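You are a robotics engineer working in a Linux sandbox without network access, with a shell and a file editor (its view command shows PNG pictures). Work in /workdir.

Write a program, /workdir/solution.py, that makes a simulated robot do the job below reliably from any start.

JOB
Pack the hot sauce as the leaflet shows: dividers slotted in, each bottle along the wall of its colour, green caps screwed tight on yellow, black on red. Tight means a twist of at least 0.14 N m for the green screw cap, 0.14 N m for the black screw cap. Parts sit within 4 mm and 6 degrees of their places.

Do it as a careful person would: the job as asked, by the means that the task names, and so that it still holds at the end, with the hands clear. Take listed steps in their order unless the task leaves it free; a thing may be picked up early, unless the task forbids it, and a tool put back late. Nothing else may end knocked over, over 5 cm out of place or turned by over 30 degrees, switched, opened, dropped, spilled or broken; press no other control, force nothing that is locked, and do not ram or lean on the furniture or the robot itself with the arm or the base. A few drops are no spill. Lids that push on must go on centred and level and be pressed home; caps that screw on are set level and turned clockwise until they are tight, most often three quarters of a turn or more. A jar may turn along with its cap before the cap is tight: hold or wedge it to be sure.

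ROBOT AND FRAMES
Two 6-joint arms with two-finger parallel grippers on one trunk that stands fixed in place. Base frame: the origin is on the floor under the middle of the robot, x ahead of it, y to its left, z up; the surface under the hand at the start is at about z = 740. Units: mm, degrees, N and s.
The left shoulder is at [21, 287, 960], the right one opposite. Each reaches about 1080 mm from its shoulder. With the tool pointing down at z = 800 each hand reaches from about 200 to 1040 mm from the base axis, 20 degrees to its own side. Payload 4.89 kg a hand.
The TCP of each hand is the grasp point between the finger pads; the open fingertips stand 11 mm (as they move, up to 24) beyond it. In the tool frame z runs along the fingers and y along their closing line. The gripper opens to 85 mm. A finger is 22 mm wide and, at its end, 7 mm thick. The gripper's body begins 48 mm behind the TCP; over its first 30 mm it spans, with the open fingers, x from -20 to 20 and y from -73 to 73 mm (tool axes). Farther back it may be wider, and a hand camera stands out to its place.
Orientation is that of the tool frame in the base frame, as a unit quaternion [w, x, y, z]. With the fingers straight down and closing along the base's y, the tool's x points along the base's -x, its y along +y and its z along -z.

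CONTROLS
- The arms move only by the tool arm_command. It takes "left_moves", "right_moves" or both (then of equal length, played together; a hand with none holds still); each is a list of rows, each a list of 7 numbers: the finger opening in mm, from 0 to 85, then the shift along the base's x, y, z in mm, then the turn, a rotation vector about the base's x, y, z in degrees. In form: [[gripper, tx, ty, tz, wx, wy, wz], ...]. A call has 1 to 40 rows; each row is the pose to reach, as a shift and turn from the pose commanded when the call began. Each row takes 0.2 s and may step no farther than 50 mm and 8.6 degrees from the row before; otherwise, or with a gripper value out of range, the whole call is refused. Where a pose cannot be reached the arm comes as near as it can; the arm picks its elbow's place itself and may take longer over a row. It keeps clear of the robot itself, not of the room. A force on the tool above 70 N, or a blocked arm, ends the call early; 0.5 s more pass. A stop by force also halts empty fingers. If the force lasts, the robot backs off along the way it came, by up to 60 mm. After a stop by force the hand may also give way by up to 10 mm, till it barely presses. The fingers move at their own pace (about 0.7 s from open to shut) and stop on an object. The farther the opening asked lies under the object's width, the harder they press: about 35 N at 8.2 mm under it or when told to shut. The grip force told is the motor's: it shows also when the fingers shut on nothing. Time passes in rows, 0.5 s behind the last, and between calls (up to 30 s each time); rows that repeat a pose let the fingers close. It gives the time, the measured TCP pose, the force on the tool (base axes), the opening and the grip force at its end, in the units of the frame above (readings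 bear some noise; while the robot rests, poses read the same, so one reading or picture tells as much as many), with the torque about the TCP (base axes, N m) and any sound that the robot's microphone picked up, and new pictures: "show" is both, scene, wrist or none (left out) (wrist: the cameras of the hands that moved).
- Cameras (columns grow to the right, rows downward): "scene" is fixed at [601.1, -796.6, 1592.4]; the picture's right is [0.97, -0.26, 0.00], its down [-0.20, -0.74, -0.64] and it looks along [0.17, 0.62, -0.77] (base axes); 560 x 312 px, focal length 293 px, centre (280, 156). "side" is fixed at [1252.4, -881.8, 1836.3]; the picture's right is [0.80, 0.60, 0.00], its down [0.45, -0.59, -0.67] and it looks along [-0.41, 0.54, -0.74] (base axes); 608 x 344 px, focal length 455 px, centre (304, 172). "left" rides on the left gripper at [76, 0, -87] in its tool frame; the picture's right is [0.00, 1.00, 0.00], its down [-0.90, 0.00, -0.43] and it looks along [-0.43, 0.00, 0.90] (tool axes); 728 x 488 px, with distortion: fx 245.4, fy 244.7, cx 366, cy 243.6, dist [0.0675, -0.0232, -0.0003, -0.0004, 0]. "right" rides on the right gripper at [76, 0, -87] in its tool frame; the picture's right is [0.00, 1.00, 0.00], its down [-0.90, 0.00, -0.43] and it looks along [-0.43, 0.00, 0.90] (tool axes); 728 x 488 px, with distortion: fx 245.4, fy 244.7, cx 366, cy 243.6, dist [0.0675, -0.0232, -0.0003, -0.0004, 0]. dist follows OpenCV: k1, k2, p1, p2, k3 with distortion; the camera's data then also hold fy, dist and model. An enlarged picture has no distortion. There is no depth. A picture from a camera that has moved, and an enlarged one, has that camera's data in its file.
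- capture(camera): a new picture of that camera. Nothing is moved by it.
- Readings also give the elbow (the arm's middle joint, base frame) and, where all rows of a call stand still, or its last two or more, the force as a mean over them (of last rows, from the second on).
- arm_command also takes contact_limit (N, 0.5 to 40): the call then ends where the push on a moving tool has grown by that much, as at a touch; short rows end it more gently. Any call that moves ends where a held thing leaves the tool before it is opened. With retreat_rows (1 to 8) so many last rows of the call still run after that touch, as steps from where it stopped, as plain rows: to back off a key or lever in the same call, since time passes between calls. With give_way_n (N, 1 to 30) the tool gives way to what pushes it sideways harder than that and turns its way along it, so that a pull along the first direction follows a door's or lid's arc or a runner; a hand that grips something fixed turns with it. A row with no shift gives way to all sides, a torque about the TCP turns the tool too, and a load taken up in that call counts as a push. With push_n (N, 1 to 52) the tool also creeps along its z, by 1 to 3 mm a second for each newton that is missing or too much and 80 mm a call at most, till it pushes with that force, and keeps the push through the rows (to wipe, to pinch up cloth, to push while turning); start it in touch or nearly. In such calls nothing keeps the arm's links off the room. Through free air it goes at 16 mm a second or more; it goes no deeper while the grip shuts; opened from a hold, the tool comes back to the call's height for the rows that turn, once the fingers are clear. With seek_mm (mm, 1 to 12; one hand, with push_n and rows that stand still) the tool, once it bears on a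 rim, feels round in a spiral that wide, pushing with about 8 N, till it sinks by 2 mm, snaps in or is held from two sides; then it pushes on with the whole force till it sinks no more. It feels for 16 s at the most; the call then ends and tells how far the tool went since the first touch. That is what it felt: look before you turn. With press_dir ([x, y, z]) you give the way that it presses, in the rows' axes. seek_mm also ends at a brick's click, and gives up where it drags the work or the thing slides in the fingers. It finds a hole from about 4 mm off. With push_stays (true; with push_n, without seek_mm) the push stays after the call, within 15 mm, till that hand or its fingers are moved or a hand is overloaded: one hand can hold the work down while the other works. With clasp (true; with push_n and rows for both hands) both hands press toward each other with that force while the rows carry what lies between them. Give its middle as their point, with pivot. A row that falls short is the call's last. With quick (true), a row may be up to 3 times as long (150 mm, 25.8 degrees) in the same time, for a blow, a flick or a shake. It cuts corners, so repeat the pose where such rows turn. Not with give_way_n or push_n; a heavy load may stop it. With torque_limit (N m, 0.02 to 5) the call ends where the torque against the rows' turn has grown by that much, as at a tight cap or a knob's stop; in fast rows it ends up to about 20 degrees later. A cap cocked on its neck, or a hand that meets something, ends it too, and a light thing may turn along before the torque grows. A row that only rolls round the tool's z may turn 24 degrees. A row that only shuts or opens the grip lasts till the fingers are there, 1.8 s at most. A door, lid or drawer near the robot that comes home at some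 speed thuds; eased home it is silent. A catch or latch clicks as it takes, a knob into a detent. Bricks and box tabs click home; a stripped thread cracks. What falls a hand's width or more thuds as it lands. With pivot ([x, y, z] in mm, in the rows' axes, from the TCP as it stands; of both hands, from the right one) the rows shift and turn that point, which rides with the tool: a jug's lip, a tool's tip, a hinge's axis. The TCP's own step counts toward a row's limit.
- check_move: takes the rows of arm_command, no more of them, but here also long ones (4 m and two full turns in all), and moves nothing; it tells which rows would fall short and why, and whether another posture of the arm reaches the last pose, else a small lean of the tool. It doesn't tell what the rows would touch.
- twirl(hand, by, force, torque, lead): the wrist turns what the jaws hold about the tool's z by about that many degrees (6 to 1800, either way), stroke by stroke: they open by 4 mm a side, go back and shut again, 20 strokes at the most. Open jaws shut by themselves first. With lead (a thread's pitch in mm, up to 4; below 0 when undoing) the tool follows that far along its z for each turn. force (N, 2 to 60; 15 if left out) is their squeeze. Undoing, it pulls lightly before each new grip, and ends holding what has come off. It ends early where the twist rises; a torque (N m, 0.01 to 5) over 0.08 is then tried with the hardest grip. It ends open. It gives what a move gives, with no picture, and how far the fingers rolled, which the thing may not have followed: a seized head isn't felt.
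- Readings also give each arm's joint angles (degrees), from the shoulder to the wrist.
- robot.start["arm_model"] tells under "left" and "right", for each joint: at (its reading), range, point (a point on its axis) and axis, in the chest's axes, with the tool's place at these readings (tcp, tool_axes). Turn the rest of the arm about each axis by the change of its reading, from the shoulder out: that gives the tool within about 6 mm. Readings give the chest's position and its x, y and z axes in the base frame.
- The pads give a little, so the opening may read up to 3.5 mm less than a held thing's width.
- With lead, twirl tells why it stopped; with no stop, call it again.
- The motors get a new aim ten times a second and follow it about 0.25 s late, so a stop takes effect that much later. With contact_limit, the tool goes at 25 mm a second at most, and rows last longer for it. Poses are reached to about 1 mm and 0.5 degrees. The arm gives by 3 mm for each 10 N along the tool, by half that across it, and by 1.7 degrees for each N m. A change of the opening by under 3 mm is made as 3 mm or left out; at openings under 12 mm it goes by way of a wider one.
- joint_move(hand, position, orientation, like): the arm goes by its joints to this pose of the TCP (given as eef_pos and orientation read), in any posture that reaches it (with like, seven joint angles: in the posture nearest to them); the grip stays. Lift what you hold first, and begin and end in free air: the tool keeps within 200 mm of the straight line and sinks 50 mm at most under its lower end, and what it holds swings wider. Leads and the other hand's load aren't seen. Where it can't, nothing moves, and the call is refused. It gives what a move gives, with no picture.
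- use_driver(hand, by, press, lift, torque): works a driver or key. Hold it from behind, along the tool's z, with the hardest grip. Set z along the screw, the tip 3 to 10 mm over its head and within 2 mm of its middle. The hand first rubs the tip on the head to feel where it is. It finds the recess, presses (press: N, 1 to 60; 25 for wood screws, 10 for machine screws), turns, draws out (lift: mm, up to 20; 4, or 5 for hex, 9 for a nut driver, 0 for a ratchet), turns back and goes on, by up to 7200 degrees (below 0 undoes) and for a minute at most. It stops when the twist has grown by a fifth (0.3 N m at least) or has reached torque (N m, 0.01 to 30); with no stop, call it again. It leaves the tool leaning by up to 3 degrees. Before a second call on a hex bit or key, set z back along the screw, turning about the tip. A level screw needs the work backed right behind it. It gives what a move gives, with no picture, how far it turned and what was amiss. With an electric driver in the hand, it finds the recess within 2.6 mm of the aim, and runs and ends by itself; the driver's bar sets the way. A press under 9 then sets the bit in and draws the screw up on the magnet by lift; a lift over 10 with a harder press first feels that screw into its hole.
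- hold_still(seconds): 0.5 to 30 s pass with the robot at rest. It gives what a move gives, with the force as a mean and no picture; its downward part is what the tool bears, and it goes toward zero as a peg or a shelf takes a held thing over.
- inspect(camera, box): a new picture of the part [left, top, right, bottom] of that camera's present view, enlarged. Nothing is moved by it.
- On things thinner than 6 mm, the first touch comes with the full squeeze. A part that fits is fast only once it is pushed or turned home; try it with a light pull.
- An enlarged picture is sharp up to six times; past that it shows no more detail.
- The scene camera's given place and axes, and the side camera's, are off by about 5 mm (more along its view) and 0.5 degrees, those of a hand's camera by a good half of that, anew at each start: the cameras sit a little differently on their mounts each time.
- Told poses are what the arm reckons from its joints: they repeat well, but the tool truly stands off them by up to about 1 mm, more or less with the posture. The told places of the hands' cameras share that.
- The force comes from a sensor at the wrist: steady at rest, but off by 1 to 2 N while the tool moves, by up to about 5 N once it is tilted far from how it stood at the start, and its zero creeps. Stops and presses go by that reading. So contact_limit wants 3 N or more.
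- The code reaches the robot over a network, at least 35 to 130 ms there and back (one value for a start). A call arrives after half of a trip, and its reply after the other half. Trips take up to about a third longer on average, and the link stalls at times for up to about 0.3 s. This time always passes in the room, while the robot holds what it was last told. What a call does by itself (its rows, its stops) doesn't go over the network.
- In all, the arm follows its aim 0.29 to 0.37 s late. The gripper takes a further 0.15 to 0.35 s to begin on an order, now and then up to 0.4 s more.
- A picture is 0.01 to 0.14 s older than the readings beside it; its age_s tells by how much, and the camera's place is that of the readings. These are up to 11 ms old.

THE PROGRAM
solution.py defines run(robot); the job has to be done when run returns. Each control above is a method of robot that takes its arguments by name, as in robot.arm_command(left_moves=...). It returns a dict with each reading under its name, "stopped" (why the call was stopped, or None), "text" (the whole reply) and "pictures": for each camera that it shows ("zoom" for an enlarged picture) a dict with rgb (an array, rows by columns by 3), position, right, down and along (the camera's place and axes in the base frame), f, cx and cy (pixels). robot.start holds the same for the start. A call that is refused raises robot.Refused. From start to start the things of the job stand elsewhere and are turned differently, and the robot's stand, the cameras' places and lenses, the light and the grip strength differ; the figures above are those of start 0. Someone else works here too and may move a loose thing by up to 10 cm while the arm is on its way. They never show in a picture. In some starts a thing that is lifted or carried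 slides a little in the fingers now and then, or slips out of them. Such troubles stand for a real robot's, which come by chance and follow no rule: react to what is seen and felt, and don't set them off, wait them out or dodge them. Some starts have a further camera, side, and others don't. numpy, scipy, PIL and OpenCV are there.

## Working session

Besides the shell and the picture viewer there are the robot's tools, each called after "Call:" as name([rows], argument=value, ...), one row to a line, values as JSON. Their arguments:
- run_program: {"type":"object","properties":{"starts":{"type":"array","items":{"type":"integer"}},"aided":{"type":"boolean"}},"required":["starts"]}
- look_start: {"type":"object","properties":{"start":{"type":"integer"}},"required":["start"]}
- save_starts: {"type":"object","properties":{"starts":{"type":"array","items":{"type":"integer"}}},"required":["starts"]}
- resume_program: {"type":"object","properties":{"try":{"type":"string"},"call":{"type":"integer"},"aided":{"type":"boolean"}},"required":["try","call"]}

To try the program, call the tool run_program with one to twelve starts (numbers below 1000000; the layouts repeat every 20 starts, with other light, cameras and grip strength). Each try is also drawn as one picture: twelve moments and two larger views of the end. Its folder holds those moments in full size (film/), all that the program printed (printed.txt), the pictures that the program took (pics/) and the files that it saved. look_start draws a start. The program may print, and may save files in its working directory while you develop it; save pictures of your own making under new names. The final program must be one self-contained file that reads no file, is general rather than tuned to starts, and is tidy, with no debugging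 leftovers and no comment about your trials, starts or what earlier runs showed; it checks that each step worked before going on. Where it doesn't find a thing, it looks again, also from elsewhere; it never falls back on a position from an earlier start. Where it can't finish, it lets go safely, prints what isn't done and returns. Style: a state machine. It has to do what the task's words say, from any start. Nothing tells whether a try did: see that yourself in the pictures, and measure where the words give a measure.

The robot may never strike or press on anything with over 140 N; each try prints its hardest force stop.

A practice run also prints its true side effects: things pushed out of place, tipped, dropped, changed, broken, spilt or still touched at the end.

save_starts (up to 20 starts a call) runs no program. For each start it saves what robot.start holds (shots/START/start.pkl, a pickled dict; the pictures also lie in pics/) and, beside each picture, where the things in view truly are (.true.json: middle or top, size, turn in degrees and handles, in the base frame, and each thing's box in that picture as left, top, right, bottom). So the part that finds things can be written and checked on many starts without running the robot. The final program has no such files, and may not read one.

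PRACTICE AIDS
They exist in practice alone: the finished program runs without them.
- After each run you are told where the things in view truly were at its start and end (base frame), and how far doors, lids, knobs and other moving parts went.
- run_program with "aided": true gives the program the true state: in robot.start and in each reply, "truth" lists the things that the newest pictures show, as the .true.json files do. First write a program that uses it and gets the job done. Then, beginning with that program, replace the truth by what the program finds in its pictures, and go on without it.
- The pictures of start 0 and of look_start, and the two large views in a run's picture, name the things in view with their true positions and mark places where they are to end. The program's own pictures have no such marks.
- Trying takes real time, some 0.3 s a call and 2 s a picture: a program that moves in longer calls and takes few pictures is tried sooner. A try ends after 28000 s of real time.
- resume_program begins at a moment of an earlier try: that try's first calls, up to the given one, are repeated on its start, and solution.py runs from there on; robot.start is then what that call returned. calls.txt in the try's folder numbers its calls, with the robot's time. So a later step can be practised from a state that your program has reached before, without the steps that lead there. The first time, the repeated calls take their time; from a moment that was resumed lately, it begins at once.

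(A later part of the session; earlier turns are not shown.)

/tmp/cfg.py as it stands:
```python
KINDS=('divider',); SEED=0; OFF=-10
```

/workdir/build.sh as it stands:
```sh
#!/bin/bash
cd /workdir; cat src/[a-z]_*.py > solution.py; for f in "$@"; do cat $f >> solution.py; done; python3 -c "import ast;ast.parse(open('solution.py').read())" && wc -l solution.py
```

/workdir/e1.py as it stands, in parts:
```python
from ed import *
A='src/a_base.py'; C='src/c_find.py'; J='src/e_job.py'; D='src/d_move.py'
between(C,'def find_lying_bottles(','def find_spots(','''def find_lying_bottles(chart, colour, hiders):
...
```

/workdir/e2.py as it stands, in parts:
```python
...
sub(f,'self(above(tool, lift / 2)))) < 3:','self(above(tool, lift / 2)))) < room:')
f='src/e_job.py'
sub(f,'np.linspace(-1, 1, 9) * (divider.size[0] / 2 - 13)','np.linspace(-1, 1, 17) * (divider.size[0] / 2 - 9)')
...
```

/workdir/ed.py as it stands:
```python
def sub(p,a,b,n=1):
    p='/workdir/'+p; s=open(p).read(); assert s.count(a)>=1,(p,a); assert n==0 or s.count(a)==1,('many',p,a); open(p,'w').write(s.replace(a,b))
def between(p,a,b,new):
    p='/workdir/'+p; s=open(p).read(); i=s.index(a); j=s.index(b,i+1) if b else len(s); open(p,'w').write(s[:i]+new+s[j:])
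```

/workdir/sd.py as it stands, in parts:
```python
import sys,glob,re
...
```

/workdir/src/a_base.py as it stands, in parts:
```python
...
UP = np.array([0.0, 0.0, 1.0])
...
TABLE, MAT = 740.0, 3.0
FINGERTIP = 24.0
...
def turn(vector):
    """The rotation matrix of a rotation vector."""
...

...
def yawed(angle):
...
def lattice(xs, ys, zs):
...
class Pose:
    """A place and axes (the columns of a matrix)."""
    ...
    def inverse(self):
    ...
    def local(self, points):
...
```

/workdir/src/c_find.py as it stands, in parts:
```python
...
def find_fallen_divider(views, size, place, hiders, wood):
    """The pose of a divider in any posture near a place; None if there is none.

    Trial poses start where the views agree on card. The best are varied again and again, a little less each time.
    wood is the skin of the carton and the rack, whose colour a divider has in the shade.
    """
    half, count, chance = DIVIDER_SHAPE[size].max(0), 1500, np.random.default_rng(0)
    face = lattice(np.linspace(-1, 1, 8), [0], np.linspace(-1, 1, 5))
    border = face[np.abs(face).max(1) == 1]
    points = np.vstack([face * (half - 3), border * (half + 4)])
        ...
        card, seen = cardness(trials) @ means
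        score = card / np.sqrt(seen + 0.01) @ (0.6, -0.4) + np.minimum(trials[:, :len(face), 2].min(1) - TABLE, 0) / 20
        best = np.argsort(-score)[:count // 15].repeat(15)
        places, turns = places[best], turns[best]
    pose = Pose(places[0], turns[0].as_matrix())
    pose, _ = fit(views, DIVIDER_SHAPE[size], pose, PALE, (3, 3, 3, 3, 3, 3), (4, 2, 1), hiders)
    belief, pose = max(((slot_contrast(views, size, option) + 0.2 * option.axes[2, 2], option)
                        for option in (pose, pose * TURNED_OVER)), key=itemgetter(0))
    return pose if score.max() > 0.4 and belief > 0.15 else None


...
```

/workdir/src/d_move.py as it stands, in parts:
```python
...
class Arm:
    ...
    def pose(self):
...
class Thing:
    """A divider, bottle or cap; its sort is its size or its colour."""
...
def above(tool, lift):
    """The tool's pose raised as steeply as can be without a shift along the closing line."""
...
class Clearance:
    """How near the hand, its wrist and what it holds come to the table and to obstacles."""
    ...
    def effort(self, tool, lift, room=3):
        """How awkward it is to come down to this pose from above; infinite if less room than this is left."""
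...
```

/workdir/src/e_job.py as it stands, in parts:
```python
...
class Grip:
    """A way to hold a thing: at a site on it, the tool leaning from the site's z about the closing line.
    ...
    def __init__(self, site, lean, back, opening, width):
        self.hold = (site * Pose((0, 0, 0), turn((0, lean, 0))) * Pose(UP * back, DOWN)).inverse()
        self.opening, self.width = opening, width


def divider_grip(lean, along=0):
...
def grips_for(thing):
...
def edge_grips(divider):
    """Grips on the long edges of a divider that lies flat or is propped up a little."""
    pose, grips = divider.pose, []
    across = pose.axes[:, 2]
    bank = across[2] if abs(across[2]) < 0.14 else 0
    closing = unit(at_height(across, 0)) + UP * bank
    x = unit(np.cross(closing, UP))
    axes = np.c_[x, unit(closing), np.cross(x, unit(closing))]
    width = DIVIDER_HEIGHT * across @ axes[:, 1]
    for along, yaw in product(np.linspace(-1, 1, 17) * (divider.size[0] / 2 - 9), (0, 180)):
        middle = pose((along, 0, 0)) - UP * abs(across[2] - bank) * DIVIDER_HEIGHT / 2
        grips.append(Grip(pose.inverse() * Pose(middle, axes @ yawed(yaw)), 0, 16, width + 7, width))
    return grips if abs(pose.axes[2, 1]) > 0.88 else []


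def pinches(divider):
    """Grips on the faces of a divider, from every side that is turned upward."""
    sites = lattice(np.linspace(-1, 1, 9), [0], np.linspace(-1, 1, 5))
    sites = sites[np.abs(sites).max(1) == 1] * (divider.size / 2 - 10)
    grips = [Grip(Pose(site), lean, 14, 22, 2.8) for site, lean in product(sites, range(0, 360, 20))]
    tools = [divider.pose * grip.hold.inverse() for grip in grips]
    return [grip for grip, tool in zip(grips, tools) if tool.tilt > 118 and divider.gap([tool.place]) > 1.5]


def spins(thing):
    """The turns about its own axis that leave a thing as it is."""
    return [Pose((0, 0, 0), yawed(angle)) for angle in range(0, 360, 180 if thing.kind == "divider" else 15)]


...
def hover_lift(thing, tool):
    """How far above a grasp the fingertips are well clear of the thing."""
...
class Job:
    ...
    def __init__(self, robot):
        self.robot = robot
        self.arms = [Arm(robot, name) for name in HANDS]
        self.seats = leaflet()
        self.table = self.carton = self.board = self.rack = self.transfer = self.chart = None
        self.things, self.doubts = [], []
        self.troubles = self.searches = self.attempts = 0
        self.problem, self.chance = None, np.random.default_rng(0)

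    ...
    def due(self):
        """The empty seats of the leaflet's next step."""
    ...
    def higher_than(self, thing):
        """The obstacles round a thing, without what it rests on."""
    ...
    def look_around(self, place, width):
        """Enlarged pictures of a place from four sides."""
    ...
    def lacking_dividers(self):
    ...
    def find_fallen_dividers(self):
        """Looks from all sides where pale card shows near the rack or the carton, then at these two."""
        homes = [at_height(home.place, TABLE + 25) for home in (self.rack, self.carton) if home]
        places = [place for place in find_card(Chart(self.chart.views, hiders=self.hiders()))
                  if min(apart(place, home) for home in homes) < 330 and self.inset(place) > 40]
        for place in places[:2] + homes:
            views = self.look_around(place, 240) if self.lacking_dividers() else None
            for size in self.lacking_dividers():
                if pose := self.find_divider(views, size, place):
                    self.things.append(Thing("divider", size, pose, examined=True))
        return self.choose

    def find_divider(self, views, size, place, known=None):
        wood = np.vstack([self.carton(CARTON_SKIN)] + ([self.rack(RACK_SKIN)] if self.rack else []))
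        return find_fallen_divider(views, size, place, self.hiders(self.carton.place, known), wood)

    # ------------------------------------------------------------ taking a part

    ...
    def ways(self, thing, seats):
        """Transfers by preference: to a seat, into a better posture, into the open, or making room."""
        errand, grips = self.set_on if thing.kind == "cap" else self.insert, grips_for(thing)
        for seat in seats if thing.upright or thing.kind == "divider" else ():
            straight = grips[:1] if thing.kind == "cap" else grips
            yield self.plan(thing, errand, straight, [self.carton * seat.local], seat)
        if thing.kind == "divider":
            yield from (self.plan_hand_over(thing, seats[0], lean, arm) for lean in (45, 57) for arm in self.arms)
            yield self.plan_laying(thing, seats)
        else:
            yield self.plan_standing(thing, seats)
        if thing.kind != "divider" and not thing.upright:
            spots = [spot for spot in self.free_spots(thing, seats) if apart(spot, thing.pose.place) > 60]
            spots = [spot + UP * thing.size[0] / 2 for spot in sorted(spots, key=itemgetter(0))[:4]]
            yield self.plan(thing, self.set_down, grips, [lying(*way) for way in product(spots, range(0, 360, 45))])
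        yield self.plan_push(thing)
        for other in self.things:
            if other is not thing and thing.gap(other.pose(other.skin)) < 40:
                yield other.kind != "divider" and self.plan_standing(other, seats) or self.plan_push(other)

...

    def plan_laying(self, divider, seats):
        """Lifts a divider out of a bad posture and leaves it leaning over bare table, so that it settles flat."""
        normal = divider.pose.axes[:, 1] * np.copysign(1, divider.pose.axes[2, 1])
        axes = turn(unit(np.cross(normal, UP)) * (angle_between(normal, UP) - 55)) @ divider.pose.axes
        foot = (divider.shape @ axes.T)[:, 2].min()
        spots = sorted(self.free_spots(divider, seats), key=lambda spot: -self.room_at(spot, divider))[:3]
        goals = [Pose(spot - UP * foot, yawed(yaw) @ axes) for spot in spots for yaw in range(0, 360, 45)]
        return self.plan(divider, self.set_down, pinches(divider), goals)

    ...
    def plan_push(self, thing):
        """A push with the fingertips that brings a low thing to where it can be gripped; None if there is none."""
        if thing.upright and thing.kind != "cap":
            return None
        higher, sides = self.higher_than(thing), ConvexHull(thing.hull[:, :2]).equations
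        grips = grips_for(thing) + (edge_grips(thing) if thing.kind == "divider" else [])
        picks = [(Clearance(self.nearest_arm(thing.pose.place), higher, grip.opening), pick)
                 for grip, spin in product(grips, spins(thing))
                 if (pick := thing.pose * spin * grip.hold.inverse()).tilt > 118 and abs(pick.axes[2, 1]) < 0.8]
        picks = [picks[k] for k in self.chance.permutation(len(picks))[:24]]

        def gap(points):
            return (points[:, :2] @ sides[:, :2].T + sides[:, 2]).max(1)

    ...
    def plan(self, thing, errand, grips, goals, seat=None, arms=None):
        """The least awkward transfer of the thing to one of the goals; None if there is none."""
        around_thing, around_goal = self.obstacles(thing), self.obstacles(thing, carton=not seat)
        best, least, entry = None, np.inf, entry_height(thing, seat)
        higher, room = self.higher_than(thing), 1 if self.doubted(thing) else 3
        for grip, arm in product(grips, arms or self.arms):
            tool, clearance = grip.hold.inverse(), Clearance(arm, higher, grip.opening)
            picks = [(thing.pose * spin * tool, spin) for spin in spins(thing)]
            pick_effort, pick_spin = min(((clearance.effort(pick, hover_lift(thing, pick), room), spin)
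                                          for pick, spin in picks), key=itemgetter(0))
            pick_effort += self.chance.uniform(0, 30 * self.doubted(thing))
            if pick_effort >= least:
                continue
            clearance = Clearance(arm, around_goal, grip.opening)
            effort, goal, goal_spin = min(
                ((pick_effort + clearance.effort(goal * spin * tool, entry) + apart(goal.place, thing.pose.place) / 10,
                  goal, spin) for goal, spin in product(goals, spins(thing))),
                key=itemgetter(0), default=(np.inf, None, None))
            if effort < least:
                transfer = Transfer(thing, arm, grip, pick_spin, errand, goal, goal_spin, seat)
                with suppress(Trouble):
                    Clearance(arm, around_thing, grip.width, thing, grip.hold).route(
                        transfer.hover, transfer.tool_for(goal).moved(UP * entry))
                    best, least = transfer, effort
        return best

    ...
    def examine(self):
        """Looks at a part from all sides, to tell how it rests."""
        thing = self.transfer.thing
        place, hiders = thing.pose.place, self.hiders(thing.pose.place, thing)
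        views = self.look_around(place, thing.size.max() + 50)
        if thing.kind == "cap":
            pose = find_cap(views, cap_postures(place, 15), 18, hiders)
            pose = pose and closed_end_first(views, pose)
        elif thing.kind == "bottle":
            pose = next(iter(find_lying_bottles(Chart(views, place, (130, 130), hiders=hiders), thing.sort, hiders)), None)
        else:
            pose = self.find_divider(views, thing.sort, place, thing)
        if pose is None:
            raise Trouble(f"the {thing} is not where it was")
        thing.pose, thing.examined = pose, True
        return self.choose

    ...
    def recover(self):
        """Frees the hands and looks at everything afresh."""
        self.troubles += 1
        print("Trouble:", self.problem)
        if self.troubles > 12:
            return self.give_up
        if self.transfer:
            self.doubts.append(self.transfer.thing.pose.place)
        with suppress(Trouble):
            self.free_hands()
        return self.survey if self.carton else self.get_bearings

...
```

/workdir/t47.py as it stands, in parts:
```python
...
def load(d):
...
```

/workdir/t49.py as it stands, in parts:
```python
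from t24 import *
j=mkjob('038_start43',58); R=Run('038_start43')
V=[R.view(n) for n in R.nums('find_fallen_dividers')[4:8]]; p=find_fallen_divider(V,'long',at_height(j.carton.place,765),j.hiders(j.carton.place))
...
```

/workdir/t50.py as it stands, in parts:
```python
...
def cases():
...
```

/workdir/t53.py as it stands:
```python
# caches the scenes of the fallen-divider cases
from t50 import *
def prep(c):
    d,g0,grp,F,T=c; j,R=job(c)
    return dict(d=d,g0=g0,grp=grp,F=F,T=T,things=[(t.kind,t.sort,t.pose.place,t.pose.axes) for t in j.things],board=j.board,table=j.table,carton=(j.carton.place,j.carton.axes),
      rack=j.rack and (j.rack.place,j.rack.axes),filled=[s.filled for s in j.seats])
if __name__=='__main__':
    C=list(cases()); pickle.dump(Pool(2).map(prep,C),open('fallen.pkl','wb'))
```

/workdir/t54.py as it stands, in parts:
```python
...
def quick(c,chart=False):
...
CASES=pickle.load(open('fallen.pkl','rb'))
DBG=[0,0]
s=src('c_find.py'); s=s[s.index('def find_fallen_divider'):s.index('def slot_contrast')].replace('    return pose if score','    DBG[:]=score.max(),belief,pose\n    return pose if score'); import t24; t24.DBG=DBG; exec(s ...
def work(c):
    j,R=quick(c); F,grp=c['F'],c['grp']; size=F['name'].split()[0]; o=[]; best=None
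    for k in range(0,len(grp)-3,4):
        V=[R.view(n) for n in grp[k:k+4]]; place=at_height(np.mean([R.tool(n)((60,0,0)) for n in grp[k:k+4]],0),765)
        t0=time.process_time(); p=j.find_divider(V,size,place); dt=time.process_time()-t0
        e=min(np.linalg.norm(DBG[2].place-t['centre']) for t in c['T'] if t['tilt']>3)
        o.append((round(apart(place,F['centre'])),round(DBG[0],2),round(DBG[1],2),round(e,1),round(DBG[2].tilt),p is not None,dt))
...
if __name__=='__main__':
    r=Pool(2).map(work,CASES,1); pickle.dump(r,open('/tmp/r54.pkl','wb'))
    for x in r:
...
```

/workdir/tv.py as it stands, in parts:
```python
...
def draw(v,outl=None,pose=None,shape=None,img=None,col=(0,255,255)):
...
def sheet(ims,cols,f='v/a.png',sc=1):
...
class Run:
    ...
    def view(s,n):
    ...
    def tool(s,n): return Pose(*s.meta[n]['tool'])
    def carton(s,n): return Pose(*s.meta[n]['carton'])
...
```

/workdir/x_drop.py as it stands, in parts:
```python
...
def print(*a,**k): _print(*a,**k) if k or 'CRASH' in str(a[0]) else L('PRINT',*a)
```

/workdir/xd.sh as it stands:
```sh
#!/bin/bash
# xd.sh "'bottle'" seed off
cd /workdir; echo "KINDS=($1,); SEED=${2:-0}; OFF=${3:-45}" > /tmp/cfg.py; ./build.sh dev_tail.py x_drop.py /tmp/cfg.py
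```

```bash
cd /workdir && cat > t58.py <<'E'
from t54 import *
r=pickle.load(open('/tmp/r54.pkl','rb'))
c,x=[(c,x) for c,x in zip(CASES,r) if x[0]=='038_start43'][0]
j,R=quick(c,True); th=Thing('divider','long',Pose(*x[4]),True); j.things.append(th)
print((j.carton.local(th.hull)+(0,0,34)).round()[[0,1,4,5]], th.pose.axes[2]); hi=j.higher_than(th)
for g in edge_grips(th)[::2]:
    C=Clearance(j.arms[0],hi,g.opening); t=th.pose*g.hold.inverse(); print(g.hold.inverse().place.round(),round(g.opening),round(C(t),1),round(C(above(t,hover_lift(th,t)/2)),1),round(C.effort(t,hover_lift(th,t),1),1))
ims=[]
for n in c['grp'][4:8]:
    v=R.view(n); im=draw(v,None,th.pose,th.shape); ims.append(cv2.resize(im,(400,int(400*im.shape[0]/im.shape[1]))))
sheet(ims,4)
E
python3 t58.py
```

```text
[[ 87.  -8.  74.]
 [ 70.  53.  70.]
 [-50. -49.   6.]
 [-67.  12.   3.]] [-0.43  0.9  -0.05]
[-77.  14.  -0.] 71 0.0 10.8 inf
[-68.  14.  -0.] 71 0.0 8.8 inf
[-59.  14.  -0.] 71 0.0 7.0 inf
[-51.  14.  -0.] 71 0.2 5.1 inf
[-42.  14.  -0.] 71 0.0 3.6 inf
[-33.  14.  -0.] 71 0.0 3.6 inf
[-24.  14.  -0.] 71 0.0 5.1 inf
[-16.  14.  -0.] 71 0.0 7.4 inf
[-7. 14. -0.] 71 0.0 9.6 inf
[ 2. 14. -0.] 71 0.2 11.4 inf
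[11. 14. -0.] 71 0.0 10.5 inf
[19. 14. -0.] 71 0.0 9.2 inf
[28. 14. -0.] 71 0.0 7.6 inf
[37. 14. -0.] 71 0.0 5.4 inf
[46. 14. -0.] 71 0.0 2.8 inf
[54. 14. -0.] 71 0.0 1.1 inf
[63. 14. -0.] 71 0.0 0.0 inf
```

View /workdir/v/a.png

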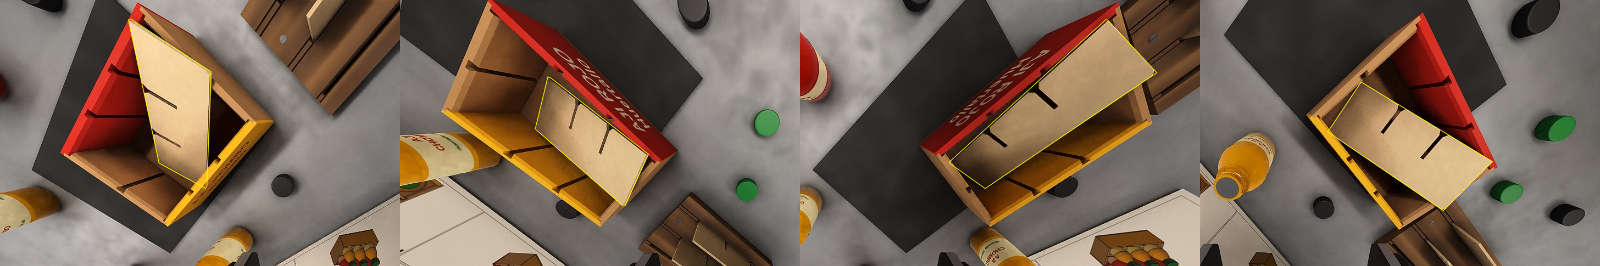

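```bash
cd /workdir && python3 - <<'E'
from ed import *
sub('src/e_job.py','bank = across[2] if abs(across[2]) < 0.14 else 0','bank = across[2] if abs(across[2]) < 0.14 and pose.place[2] < TABLE + 30 else 0')
E
python3 t51.py | grep -E "038|start10|033_start0" ; ./xd.sh "'divider'" 0 -10
```

```text
033_start0 [807, 140, 777] 84 n0.90 hand_over left site [-75.  11.   1.] tilt 0 gap 40.9 0s
038_start43 [721, 35, 783] 92 n0.90 None 1s None 1s
041_start10 [716, 276, 778] 94 n0.90 hand_over left site [15. 12. -1.] tilt 0 gap 15.4 0s
1915 solution.py
```

Call:
run_program(starts=[43,1,6,9], aided=true)

```text
start 43: the program ran to its end; ended at 577 s after 300 calls; force stops 0; side effects: none; picture: runs/042_start43/film.png
truly, at the start (base frame, mm): sauce carton middle [722.0, 25.0, 777.0], turned 87.0 degrees; long divider middle [807.0, 250.0, 776.0], turned -90.0 degrees; short divider middle [765.0, 250.0, 776.0], turned -90.0 degrees; short divider middle [723.0, 250.0, 776.0], turned -90.0 degrees; yellow sauce bottle middle [608.0, -221.0, 810.0], turned 57.0 degrees; yellow sauce bottle middle [773.0, -403.0, 810.0], turned -55.0 degrees; yellow sauce bottle middle [851.0, -73.0, 810.0], turned 108.0 degrees; red sauce bottle middle [686.0, -492.0, 810.0], turned 27.0 degrees; red sauce bottle middle [519.0, -97.0, 810.0], turned 24.0 degrees; red sauce bottle middle [769.0, -262.0, 810.0], turned 63.0 degrees; green screw cap middle [641.0, 213.0, 748.0], turned 118.0 degrees; green screw cap middle [500.0, -344.0, 748.0], turned 93.0 degrees; green screw cap middle [565.0, 167.0, 748.0], turned 148.0 degrees; black screw cap middle [844.0, 50.0, 748.0], turned -109.0 degrees; black screw cap middle [546.0, 35.0, 748.0], turned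 -122.0 degrees; black screw cap middle [590.0, 315.0, 748.0], turned 170.0 degrees
truly, at the end (base frame, mm): sauce carton middle [721.0, 26.0, 777.0], turned 87.0 degrees; long divider middle [721.0, 26.0, 779.0], turned -92.0 degrees; short divider middle [721.0, 1.0, 779.0], turned -3.0 degrees; short divider middle [722.0, 52.0, 779.0], turned -3.0 degrees; yellow sauce bottle middle [608.0, -221.0, 810.0], turned 57.0 degrees; yellow sauce bottle middle [773.0, -403.0, 810.0], turned -55.0 degrees; yellow sauce bottle middle [851.0, -73.0, 810.0], turned 108.0 degrees; red sauce bottle middle [686.0, -492.0, 810.0], turned 27.0 degrees; red sauce bottle middle [519.0, -97.0, 810.0], turned 24.0 degrees; red sauce bottle middle [769.0, -262.0, 810.0], turned 63.0 degrees; green screw cap middle [641.0, 213.0, 748.0], turned 118.0 degrees; green screw cap middle [500.0, -344.0, 748.0], turned 93.0 degrees; green screw cap middle [565.0, 167.0, 748.0], turned 148.0 degrees; black screw cap middle [844.0, 50.0, 748.0], turned -109.0 degrees; black screw cap middle [546.0, 35.0, 748.0], turned -122.0 degrees; black screw cap middle [590.0, 315.0, 748.0], turned 170.0 degrees

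start 1: the program ran to its end; ended at 896 s after 441 calls; force stops 0; side effects: none; picture: runs/042_start1/film.png
truly, at the start (base frame, mm): sauce carton middle [680.0, -54.0, 777.0], turned -98.0 degrees; long divider middle [757.0, 300.0, 776.0], turned -90.0 degrees; short divider middle [715.0, 300.0, 776.0], turned -90.0 degrees; short divider middle [673.0, 300.0, 776.0], turned -90.0 degrees; yellow sauce bottle middle [761.0, -420.0, 810.0], turned -45.0 degrees; yellow sauce bottle middle [451.0, -190.0, 810.0], turned -172.0 degrees; yellow sauce bottle middle [789.0, -203.0, 810.0], turned 4.0 degrees; red sauce bottle middle [893.0, -288.0, 810.0], turned -126.0 degrees; red sauce bottle middle [534.0, -230.0, 810.0], turned 50.0 degrees; red sauce bottle middle [789.0, -308.0, 810.0], turned 128.0 degrees; green screw cap middle [454.0, 51.0, 748.0], turned -88.0 degrees; green screw cap middle [681.0, -507.0, 748.0], turned 58.0 degrees; green screw cap middle [513.0, 153.0, 748.0], turned 160.0 degrees; black screw cap middle [604.0, 271.0, 748.0], turned -107.0 degrees; black screw cap middle [699.0, -221.0, 748.0], turned -90.0 degrees; black screw cap middle [548.0, 267.0, 748.0], turned -96.0 degrees
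truly, at the end (base frame, mm): sauce carton middle [680.0, -54.0, 777.0], turned -97.0 degrees; long divider middle [680.0, -54.0, 779.0], turned 83.0 degrees; short divider middle [674.0, 43.0, 775.0], turned -173.0 degrees; short divider middle [677.0, -80.0, 779.0], turned 173.0 degrees; yellow sauce bottle middle [761.0, -420.0, 810.0], turned -45.0 degrees; yellow sauce bottle middle [451.0, -190.0, 810.0], turned -172.0 degrees; yellow sauce bottle middle [789.0, -203.0, 810.0], turned 4.0 degrees; red sauce bottle middle [893.0, -288.0, 810.0], turned -126.0 degrees; red sauce bottle middle [534.0, -230.0, 810.0], turned 50.0 degrees; red sauce bottle middle [789.0, -308.0, 810.0], turned 128.0 degrees; green screw cap middle [454.0, 51.0, 748.0], turned -88.0 degrees; green screw cap middle [681.0, -507.0, 748.0], turned 58.0 degrees; green screw cap middle [513.0, 153.0, 748.0], turned 160.0 degrees; black screw cap middle [604.0, 271.0, 748.0], turned -107.0 degrees; black screw cap middle [699.0, -221.0, 748.0], turned -90.0 degrees; black screw cap middle [548.0, 267.0, 748.0], turned -96.0 degrees

start 6: the program ran to its end; ended at 1008 s after 540 calls; force stops 0; side effects: none; picture: runs/042_start6/film.png
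truly, at the start (base frame, mm): sauce carton middle [594.0, 19.0, 777.0], turned 106.0 degrees; long divider middle [707.0, 250.0, 776.0], turned -90.0 degrees; short divider middle [665.0, 250.0, 776.0], turned -90.0 degrees; short divider middle [623.0, 250.0, 776.0], turned -90.0 degrees; yellow sauce bottle middle [436.0, -175.0, 810.0], turned -45.0 degrees; yellow sauce bottle middle [525.0, -406.0, 810.0], turned 22.0 degrees; yellow sauce bottle middle [737.0, -7.0, 810.0], turned -106.0 degrees; red sauce bottle middle [746.0, -432.0, 810.0], turned -36.0 degrees; red sauce bottle middle [729.0, -241.0, 810.0], turned 32.0 degrees; red sauce bottle middle [535.0, -249.0, 810.0], turned 85.0 degrees; green screw cap middle [403.0, 262.0, 748.0], turned 74.0 degrees; green screw cap middle [443.0, -340.0, 748.0], turned -49.0 degrees; green screw cap middle [554.0, 236.0, 748.0], turned -141.0 degrees; black screw cap middle [417.0, -5.0, 748.0], turned -127.0 degrees; black screw cap middle [397.0, -60.0, 748.0], turned -96.0 degrees; black screw cap middle [466.0, 343.0, 748.0], turned -4.0 degrees
truly, at the end (base frame, mm): sauce carton middle [593.0, 19.0, 777.0], turned 106.0 degrees; long divider middle [593.0, 18.0, 779.0], turned 106.0 degrees; short divider middle [532.0, 195.0, 752.0], turned 106.0 degrees; short divider middle [601.0, -6.0, 779.0], turned 16.0 degrees; yellow sauce bottle middle [436.0, -175.0, 810.0], turned -45.0 degrees; yellow sauce bottle middle [525.0, -406.0, 810.0], turned 22.0 degrees; yellow sauce bottle middle [737.0, -7.0, 810.0], turned -106.0 degrees; red sauce bottle middle [746.0, -432.0, 810.0], turned -36.0 degrees; red sauce bottle middle [729.0, -241.0, 810.0], turned 32.0 degrees; red sauce bottle middle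 [535.0, -249.0, 810.0], turned 85.0 degrees; green screw cap middle [403.0, 262.0, 748.0], turned 74.0 degrees; green screw cap middle [443.0, -340.0, 748.0], turned -49.0 degrees; green screw cap middle [555.0, 237.0, 748.0], turned -142.0 degrees; black screw cap middle [417.0, -5.0, 748.0], turned -127.0 degrees; black screw cap middle [397.0, -60.0, 748.0], turned -96.0 degrees; black screw cap middle [466.0, 343.0, 748.0], turned -4.0 degrees

start 9: the program ran to its end; ended at 560 s after 280 calls; force stops 0; side effects: none; picture: runs/042_start9/film.png
truly, at the start (base frame, mm): sauce carton middle [584.0, -37.0, 777.0], turned -91.0 degrees; long divider middle [707.0, 300.0, 776.0], turned -90.0 degrees; short divider middle [665.0, 300.0, 776.0], turned -90.0 degrees; short divider middle [623.0, 300.0, 776.0], turned -90.0 degrees; yellow sauce bottle middle [551.0, -294.0, 810.0], turned 19.0 degrees; yellow sauce bottle middle [640.0, -310.0, 810.0], turned 26.0 degrees; yellow sauce bottle middle [746.0, -195.0, 810.0], turned -67.0 degrees; red sauce bottle middle [720.0, -2.0, 810.0], turned 77.0 degrees; red sauce bottle middle [591.0, -204.0, 810.0], turned 14.0 degrees; red sauce bottle middle [664.0, -392.0, 810.0], turned 176.0 degrees; green screw cap middle [558.0, 323.0, 748.0], turned -31.0 degrees; green screw cap middle [659.0, -525.0, 748.0], turned -168.0 degrees; green screw cap middle [404.0, 45.0, 748.0], turned 55.0 degrees; black screw cap middle [533.0, 405.0, 748.0], turned -54.0 degrees; black screw cap middle [433.0, -234.0, 748.0], turned 131.0 degrees; black screw cap middle [434.0, -46.0, 748.0], turned -3.0 degrees
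truly, at the end (base frame, mm): sauce carton middle [582.0, -38.0, 777.0], turned -91.0 degrees; long divider middle [582.0, -38.0, 779.0], turned 89.0 degrees; short divider middle [581.0, -63.0, 779.0], turned 180.0 degrees; short divider middle [583.0, -12.0, 779.0], turned 179.0 degrees; yellow sauce bottle middle [551.0, -294.0, 810.0], turned 19.0 degrees; yellow sauce bottle middle [640.0, -310.0, 810.0], turned 26.0 degrees; yellow sauce bottle middle [746.0, -195.0, 810.0], turned -67.0 degrees; red sauce bottle middle [720.0, -2.0, 810.0], turned 77.0 degrees; red sauce bottle middle [591.0, -204.0, 810.0], turned 14.0 degrees; red sauce bottle middle [664.0, -392.0, 810.0], turned 176.0 degrees; green screw cap middle [558.0, 323.0, 748.0], turned -31.0 degrees; green screw cap middle [659.0, -525.0, 748.0], turned -168.0 degrees; green screw cap middle [404.0, 45.0, 748.0], turned 55.0 degrees; black screw cap middle [533.0, 405.0, 748.0], turned -54.0 degrees; black screw cap middle [433.0, -234.0, 748.0], turned 131.0 degrees; black screw cap middle [434.0, -46.0, 748.0], turned -3.0 degrees
```

```bash
cd /workdir && python3 sd.py 042; grep -vE "^   (pic|carton|in sight)" runs/042_start1/log.txt | tail -n +55 | cut -c1-170 | head -70
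```

```text
042_start1 
  short at [676 -32 908] -> [([686, -13, 812], 90)] hand_over/0 
  short at [686  -5 908] -> [([674, 43, 775], 0)] #207:no short divider is within reach; #262:no short divider is within reach; #318:no short divider is within reach; #382:no short divider is within reach; 
  left 13
042_start43 
  long at [748  93 908] -> [([770, 162, 820], 25)] 
  short at [722  -1 893] -> [([722, 2, 839], 16)] hand_over/0 
  short at [727  42 909] -> [] hand_over/0 
  left 12
042_start6 
  long at [615  61 908] -> [([637, 98, 783], 10)] set_down/10 hand_over/1 #129:not feel right between the fingers; hand_over/0 
  short at [601  -6 893] -> [([600, -6, 779], 0)] 
  short at [603  87 908] -> [([532, 195, 752], 109)] hand_over/0 #307:e reached for something in the way; hand_over/0 #366:e reached for something in the way; hand_over/0 #425:e reached for something in the way; hand_over/0 #484:e reached for something in the way; 
  left 13
042_start9 
  short at [583 -64 893] -> [([584, -93, 812], 90)] hand_over/0 
  short at [589 -39 908] -> [([610, -25, 813], 90)] #208:no short divider is within reach; hand_over/0 
  left 12
   feel False at [715.5 301.  811.9] above goal 0.0
   held 2.6 37 [-0.2 -0.2  0.5]
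[163 t326 p52 cpu36] insert 
DROP short divider at [686.  -5. 908.] -> [([674.0, 43.0, 775.0], 0)]
[166 t332 p53 cpu36] recover dev drop
PRINT Trouble: dev drop
[168 t335 p53 cpu36] survey 
[187 t362 p61 cpu45] find_dividers 
[194 t384 p64 cpu46] look_into_carton 
   measure short divider 0.02 None
[198 t392 p66 cpu46] find_fallen_dividers 
   fallen [('short divider', array([675.,  43., 774.]), 0, 'err [ 1.1  0.3 -0.6] yaw -0.3 ttilt 0')]
[207 t412 p70 cpu49] choose 
[207 t412 p70 cpu49] recover no short divider is within reach
PRINT Trouble: no short divider is within reach
[208 t416 p70 cpu49] survey 
[225 t439 p78 cpu59] find_dividers 
[232 t462 p81 cpu60] look_into_carton 
   measure short divider 0.03 None
[236 t471 p83 cpu60] find_fallen_dividers 
   fallen [('short divider', array([675.,  43., 775.]), 1, 'err [ 0.9  0.4 -0.4] yaw -0.3 ttilt 0')]
[262 t527 p95 cpu66] choose 
[262 t527 p95 cpu67] recover no short divider is within reach
PRINT Trouble: no short divider is within reach
[263 t530 p95 cpu67] survey 
[281 t557 p103 cpu76] find_dividers 
[288 t580 p106 cpu77] look_into_carton 
   measure short divider 0.16 None
[292 t588 p108 cpu77] find_fallen_dividers 
   fallen [('short divider', array([675.,  43., 775.]), 1, 'err [ 1.   0.3 -0.3] yaw -0.3 ttilt 0')]
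[318 t644 p120 cpu82] choose 
[318 t644 p120 cpu83] recover no short divider is within reach
PRINT Trouble: no short divider is within reach
[319 t647 p120 cpu83] survey 
[337 t673 p128 cpu92] find_dividers 
[344 t695 p131 cpu93] look_into_carton 
   measure short divider 0.14 None
[348 t703 p133 cpu93] find_fallen_dividers 
   fallen [('short divider', array([675.,  43., 775.]), 0, 'err [ 0.8  0.2 -0.3] yaw -0.3 ttilt 0')]
[382 t774 p149 cpu101] choose 
[382 t774 p149 cpu102] recover no short divider is within reach
PRINT Trouble: no short divider is within reach
[383 t778 p149 cpu102] survey 
[401 t803 p157 cpu111] find_dividers 
[408 t825 p160 cpu111] look_into_carton 
   measure short divider 0.05 None
[412 t834 p162 cpu112] find_fallen_dividers 
   fallen [('short divider', array([675.,  43., 775.]), 0, 'err [ 1.   0.3 -0.4] yaw -0.4 ttilt 0')]
[438 t889 p174 cpu117] give_up 
[439 t892 p174 cpu117] finish 
PRINT Not done: short divider, red bottle, red bottle, red bottle, yellow bottle, yellow bottle, yellow bottle, black cap, black cap, black cap, green cap, green cap, gre
EVAL bad 13 0.0,0.0,-0.0|51.7,0.2,-0.0|0.7,0.2,-0.0|243.5,-149.0,-7.0|192.5,-149.0,-7.0|141.5,-149.0,-7.0|185.6,151.8,-7.0|134.6,151.8,-7.0|83.6,151.8,-7.0|214.4,13.7,-13
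end calls 440 t 896.1 pics 174
```

```bash
cd /workdir && grep -vE "^   (in sight)" runs/042_start6/log.txt | awk '/^\[9[0-9] |^\[1[0-2][0-9] |^\[29|^\[30/{p=1} /^\[1[3-9][0-9] |^\[31/{p=0} p' | grep -v "carton \[" | cut -c1-170 | head -70; grep -A12 "^\[19[0-9].*find_fallen" runs/042_start9/log.txt | cut -c1-150 | grep -v pic
```

```text
[95 t182 p40 cpu28] find_fallen_dividers 
   pic 97 left [822. 326. 936.]
   pic 99 left [582. 410. 935.]
   pic 101 left [582.  85. 935.]
   pic 103 left [823. 170. 936.]
   fallen [('long divider', array([637.,  98., 782.]), 10, 'err [ 0.2 -0.1 -0.6] yaw -0.1 ttilt 10')]
[103 t196 p44 cpu30] choose 
   plan long divider [637.2  97.9 782.4] left lean 10 roll -56 -> set_down (array([870. , 230. , 773.9]), 35)
[103 t196 p44 cpu32] approach 
   pic 106 left [608. 157. 862.]
   measure long divider 0.74 (array([-0.2, -0.1,  0. ]), 'err [-0.  -0.2 -0.6] yaw -0.1 ttilt 10')
[106 t206 p45 cpu32] take 
   feel False at [612.  158.2 825.9] above goal 0.6
   held 2.8 36 [ 0.2 -0.6  1.1]
[110 t212 p45 cpu32] set_down 
   feel True at [801.2 237.9 807.1] above goal 4.9
[114 t222 p45 cpu33] examine 
   pic 116 left [943. 318. 944.]
   pic 118 left [792. 393. 944.]
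   pic 120 left [792.  67. 944.]
   pic 122 left [916. 184. 944.]
   examined [864.7 224.1 741.3] 89 err [ 0.7 -0.9  0.3] yaw 0.4 ttilt 90
[122 t235 p49 cpu34] choose 
   plan long divider [864.7 224.1 741.3] left lean 1 roll -28 -> hand_over [0. 0. 2.]
[122 t235 p49 cpu34] approach 
   pic 125 left [804. 259. 782.]
   measure long divider 0.96 (array([ 0.4, -0.7,  0. ]), 'err [ 1.1 -1.6  0.3] yaw 0.4 ttilt 90')
[125 t242 p50 cpu35] take 
   feel False at [804.2 257.9 757.7] above goal 0.4
   held 0.0 31 [ 0.3  3.1 17.6]
[129 t251 p50 cpu35] recover the long divider does not feel right between the fingers
PRINT Trouble: the long divider does not feel right between the fingers
[290 t554 p102 cpu66] look_into_carton 
   pic 292 left [616.  43. 970.]
   pic 293 left [616.  43. 970.]
   measure short divider 0.03 None
[293 t557 p104 cpu66] find_fallen_dividers 
   pic 295 left [713. 251. 935.]
   pic 297 left [473. 336. 935.]
   pic 299 left [472.  10. 935.]
   pic 301 left [713.  96. 935.]
   fallen [('short divider', array([532., 195., 751.]), 109, 'err [-0.  -0.2 -0.6] yaw 0.1 ttilt 109')]
[301 t571 p108 cpu69] choose 
   plan short divider [532.  194.8 751.4] left lean 0 roll -68 -> hand_over [25.5  0.   2. ]
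[301 t571 p108 cpu69] approach 
   pic 305 left [520. 238. 802.]
   measure short divider 0.99 (array([-0.6, -0. ,  0. ]), 'err [-0.7 -0.2 -0.6] yaw -0.0 ttilt 109')
[305 t579 p109 cpu69] take 
   feel True at [519.9 237.8 773.2] above goal 15.7
[307 t583 p109 cpu69] recover the short divider cannot be reached for something in the way
PRINT Trouble: the short divider cannot be reached for something in the way
[308 t584 p109 cpu69] survey 
[326 t610 p117 cpu77] find_dividers 
   pic 329 left [729. 248. 950.]
   pic 331 left [619. 198. 950.]
   pic 333 left [669. 248. 950.]
[333 t631 p120 cpu78] look_into_carton 
   pic 335 left [616.  42. 970.]
   pic 336 left [616.  42. 970.]
   measure short divider 0.09 None
[336 t634 p122 cpu78] find_fallen_dividers 
   pic 338 left [689. 258. 935.]
   pic 340 left [450. 343. 935.]
   pic 342 left [449.  18. 935.]
   pic 344 left [689. 102. 935.]
   pic 346 left [822. 326. 935.]
   pic 348 left [581. 410. 935.]
   pic 350 left [581.  85. 935.]
   pic 352 left [822. 170. 935.]
   pic 354 left [756.  96. 935.]
[199 t396 p66 cpu45] find_fallen_dividers 
   fallen [('short divider', array([672., 357., 741.]), 90, 'err [ 89.3 369.1 -37.7] yaw 1.0 ttilt 1')]
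[208 t415 p70 cpu48] choose 
[208 t415 p70 cpu52] recover no short divider is within reach
PRINT Trouble: no short divider is within reach
[209 t422 p70 cpu52] survey 
[226 t445 p78 cpu61] find_dividers 
```

```bash
cd /workdir && grep -E "plan short|feel True|green cap \[5[45]" runs/042_start6/log.txt | tail -9 | cut -c1-110; cat > t59.py <<'E'
from t53 import *
if __name__=='__main__':
    old=pickle.load(open('fallen.pkl','rb')); have={c['d'] for c in old}
    C=[c for c in cases() if c[0] not in have]; pickle.dump(old+Pool(2).map(prep,C),open('fallen.pkl','wb')); print(len(C))
E
python3 t59.py; python3 t54.py -v | tail -12
```

```text
   plan short divider [665.1 249.6 775.7] left lean 0 roll -87 -> insert [25.5  0.   2. ]
   plan short divider [532.  194.8 751.4] left lean 0 roll -68 -> hand_over [25.5  0.   2. ]
   feel True at [519.9 237.8 773.2] above goal 15.7
   plan short divider [532.  194.8 751.4] left lean 0 roll -68 -> hand_over [25.5  0.   2. ]
   feel True at [519.  238.5 774. ] above goal 17.3
   plan short divider [531.9 194.6 751.3] left lean 0 roll -67 -> hand_over [25.5  0.   2. ]
   feel True at [520.4 232.1 774.1] above goal 17.2
   plan short divider [531.7 194.7 751.3] left lean 0 roll -67 -> hand_over [25.5  0.   2. ]
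   feel True at [520.5 232.3 774.2] above goal 17.4
9
041_start6 [639, 103, 783] 15 d146 s0.59 b0.45 e1.2 t16 True| d95 s0.65 b0.41 e0.3 t16 True|
041_start9 [627, 49, 801] 54 d248 s0.22 b0.16 e99.8 t36 False| d97 s0.71 b0.25 e1.8 t54 True|
042_start1 [686, -13, 812] 90 d314 s0.27 b-0.02 e357.5 t87 False| d42 s0.84 b1.35 e0.6 t90 True|
042_start43 [770, 162, 820] 25 d21 s0.62 b0.64 e0.7 t25 True|
042_start43 [763, 250, 776] 5 d1 s0.69 b0.35 e9.4 t1 True| d224 s0.85 b1.14 e0.8 t89 True|
042_start43 [717, 28, 812] 90 d226 s0.32 b0.09 e11.2 t55 False| d9 s0.74 b1.20 e0.7 t90 True|
042_start6 [637, 98, 783] 10 d152 s0.60 b0.32 e0.7 t10 True|
042_start6 [854, 202, 741] 90 d36 s0.99 b1.23 e1.0 t90 True|
042_start6 [532, 195, 752] 109 d28 s1.00 b1.29 e0.7 t109 True|
042_start9 [584, -93, 812] 90 d395 s0.35 b-0.01 e465.6 t102 False| d55 s0.86 b1.10 e1.3 t90 True|
042_start9 [610, -25, 813] 90 d323 s0.34 b0.33 e394.5 t78 False|
found 42 of 45 good scores [0.43, 0.44, 0.47, 0.51, 0.56, 0.59] bad [(0.41, 0.01), (0.43, 0.03), (0.44, 0.03), (0.44, 0.03), (0.44, 0.03), (0.69, 0.35)] t 1.4
```

```bash
cd /workdir && python3 - <<'E'
from ed import *
P='src/e_job.py'
between(P,'def pinches(divider):','def spins(thing):','''def pinches(divider, aside):
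    """Grips on the faces of a divider, from every side that is turned upward, this far off its middle plane."""
    sites = lattice(np.linspace(-1, 1, 9), [0], np.linspace(-1, 1, 5))
    sites = sites[np.abs(sites).max(1) == 1] * (divider.size / 2 - 10) + (0, aside, 0)
    back, opening = (18, 14) if aside else (14, 22)
    grips = [Grip(Pose(site), lean, back, opening, 2.8) for site, lean in product(sites, range(0, 360, 20))]
    tools = [divider.pose * grip.hold.inverse() for grip in grips]
    return [grip for grip, tool in zip(grips, tools) if tool.tilt > 118 and divider.gap([tool.place]) > back - 12.5]


''')
sub(P,'yield self.plan_laying(thing, seats)','yield from (self.plan_laying(thing, seats, aside) for aside in (0, 3.5))')
sub(P,'def plan_laying(self, divider, seats):','def plan_laying(self, divider, seats, aside):')
sub(P,'pinches(divider), goals)','pinches(divider, aside) + pinches(divider, -aside) * (aside > 0), goals)')
sub(P,'pinches(divider, aside) + pinches(divider, -aside) * (aside > 0), goals)','pinches(divider, aside), goals)')
sub(P,'for aside in (0, 3.5))','for aside in (0, 3.5, -3.5))')
sub(P,'''        self.opening, self.width = opening, width
''','''        self.opening, self.width = opening, width
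        self.tips = lattice([0], (-opening / 2, opening / 2), [FINGERTIP])
''')
sub(P,'self.things, self.doubts = [], []','self.things, self.doubts, self.misses = [], [], np.empty((0, 3))')
sub(P,'''            pick_effort, pick_spin = min(((clearance.effort(pick, hover_lift(thing, pick), room), spin)
                                          for pick, spin in picks), key=itemgetter(0))
''','''            pick_effort, pick_spin = min(((clearance.effort(pick, hover_lift(thing, pick), room)
                                           + 40 * (cdist(pick(grip.tips), self.misses) < 25).sum(), spin)
                                          for pick, spin in picks), key=itemgetter(0))
''')
sub(P,'''            self.doubts.append(self.transfer.thing.pose.place)
''','''            self.doubts.append(self.transfer.thing.pose.place)
            self.misses = np.vstack([self.misses, self.transfer.pick(self.transfer.grip.tips)])
''')
between(P,'        for place in places[:2] + homes:','    def find_divider(self','''        for size in self.lacking_dividers():
            best = (0.4, None)
            for place in places[:2] + homes:
                if best[0] < 0.55:
                    best = max(best, self.find_divider(self.look_around(place, 240), size, place), key=itemgetter(0))
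            if best[1]:
                self.things.append(Thing("divider", size, best[1], examined=True))
        return self.choose

''')
sub(P,'''            pose = self.find_divider(views, thing.sort, place, thing)
''','''            pose = self.find_divider(views, thing.sort, place, thing)[1]
''')
sub('src/c_find.py','"""The pose of a divider in any posture near a place; None if there is none.','"""How well a divider in any posture fits the views near a place, and its pose; None if there is none.')
sub('src/c_find.py','return pose if score.max() > 0.4 and belief > 0.15 else None','return (score.max(), pose) if score.max() > 0.4 and belief > 0.15 else (0, None)')
sub(P,'best = (0.4, None)','best = (0, None)')
sub('t54.py',"replace('    return pose if score','    DBG[:]=score.max(),belief,pose\\n    return pose if score')","replace('    return (score.max(), pose) if','    DBG[:]=score.max(),belief,pose\\n    return (score.max(), pose) if')")
sub('t54.py',"p=j.find_divider(V,size,place);","p=j.find_divider(V,size,place)[1];")
E
cat > t60.py <<'E'
from t54 import *
c=[c for c in CASES if c['d'][5:]=='042_start1'][0]; j,R=quick(c,True); j.seats[1].filled=True
j.things=[t for t in j.things if t.kind!='divider']
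for x in (97.2,95,93,90,87):
  for y in (0,30):
    th=Thing('divider','short',j.carton*Pose((-x,y,-2),yawed(95)),True); j.things.append(th); j.doubts=[th.pose.place]
    t0=time.process_time(); w=next(filter(None,j.ways(th,j.due())),None); j.things.pop()
    print(x,y,'None' if not w else '%s %s site %s tilt %.0f gap %.1f'%(w.errand.__name__,w.arm.name,w.hold.inverse().place.round(),180-w.pick.tilt,Clearance(w.arm,j.higher_than(w.thing),w.grip.opening)(w.pick)),'%.0fs'%(time.process_time()-t0))
E
python3 t60.py
```

```text
97.2 0 set_down right site [22.  4. 40.] tilt 0 gap 3.7 6s
97.2 30 set_down right site [44.  0. 36.] tilt 0 gap 4.3 3s
95 0 set_down right site [44.  4. 40.] tilt 0 gap 3.5 6s
95 30 set_down right site [44.  0. 36.] tilt 0 gap 4.2 3s
93 0 set_down right site [44.  4. 40.] tilt 0 gap 1.5 3s
93 30 set_down right site [44.  0. 36.] tilt 0 gap 4.0 3s
90 0 None 2s
90 30 set_down right site [44.  0. 36.] tilt 0 gap 3.7 3s
87 0 None 2s
87 30 set_down right site [-44.   0.  36.] tilt 0 gap 3.5 3s
```

```bash
cd /workdir && python3 - <<'E'
from ed import *
P='src/e_job.py'
sub(P,'''        if thing.upright and thing.kind != "cap":
            return None''','''        if thing.upright and thing.kind != "cap" and not thing.examined:
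            return None''')
sub(P,'''        grips = grips_for(thing) + (edge_grips(thing) if thing.kind == "divider" else [])''','''        grips = edge_grips(thing) or pinches(thing, 0) if thing.kind == "divider" else grips_for(thing)''')
E
cat > t60.py <<'E'
from t54 import *
c=[c for c in CASES if c['d'][5:]=='042_start1'][0]; j,R=quick(c,True); j.seats[1].filled=True
j.things=[t for t in j.things if t.kind!='divider']
for wall,half,yaw in (((-1,0,0),83,90),((0,1,0),57.5,0),((0,-1,0),57.5,180)):
  for tilt in (0,10,20,35,55):
    s,c_=np.sin(np.radians(tilt)),np.cos(np.radians(tilt))
    th=Thing('divider','short',j.carton*Pose(np.array(wall)*(half+2+32*s)+UP*(32*c_-34),yawed(yaw)@turn((tilt,0,0))),True); j.things.append(th); j.doubts=[th.pose.place]
    t0=time.process_time(); w=next(filter(None,j.ways(th,j.due())),None); j.things.pop()
    print(wall,tilt,'None' if not w else '%s %s site %s tilt %.0f gap %.1f'%(w.errand.__name__,w.arm.name,w.hold.inverse().place.round(),180-w.pick.tilt,Clearance(w.arm,j.higher_than(w.thing),w.grip.opening)(w.pick)),w and w.errand==j.push and th.pose.local(w.goal.place).round(),'%.0fs'%(time.process_time()-t0))
E
python3 t60.py
```

```text
(-1, 0, 0) 0 push left site [70. 22.  4.] tilt 30 gap 4.3 [-60.  -0.   0.] 5s
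(-1, 0, 0) 10 push left site [-70.  22.   0.] tilt 30 gap 9.4 [60.  0. -0.] 4s
(-1, 0, 0) 20 push left site [70. 22. -2.] tilt 30 gap 14.2 [-60.  -0.   0.] 4s
(-1, 0, 0) 35 push left site [70. 17. -1.] tilt 30 gap 13.8 [-60.  -0.   0.] 4s
(-1, 0, 0) 55 push left site [75. 15.  7.] tilt 30 gap 13.0 [-29.   4.  -6.] 3s
(0, 1, 0) 0 None None 24s
(0, 1, 0) 10 None None 13s
(0, 1, 0) 20 None None 13s
(0, 1, 0) 35 push right site [61. 12.  3.] tilt 20 gap 8.4 [-90.   0.  -0.] 4s
(0, 1, 0) 55 push left site [-70.  18.   3.] tilt 0 gap 16.2 [30.  0. -0.] 3s
(0, -1, 0) 0 push right site [70. 22.  4.] tilt 30 gap 4.3 [-90.   0.   0.] 7s
(0, -1, 0) 10 push left site [70. 22.  0.] tilt 30 gap 8.2 [-90.  -0.   0.] 4s
(0, -1, 0) 20 push right site [-70.  22.  -2.] tilt 30 gap 13.5 [90. -0.  0.] 5s
(0, -1, 0) 35 push right site [-70.  17.  -1.] tilt 30 gap 13.0 [90. -0. -0.] 4s
(0, -1, 0) 55 push left site [-75.  15.   7.] tilt 30 gap 8.2 [29.  4. -6.] 4s
```

```bash
cd /workdir && ./xd.sh "'divider'" 0 -10 && cp -r src src_043
```

```text
1921 solution.py
```

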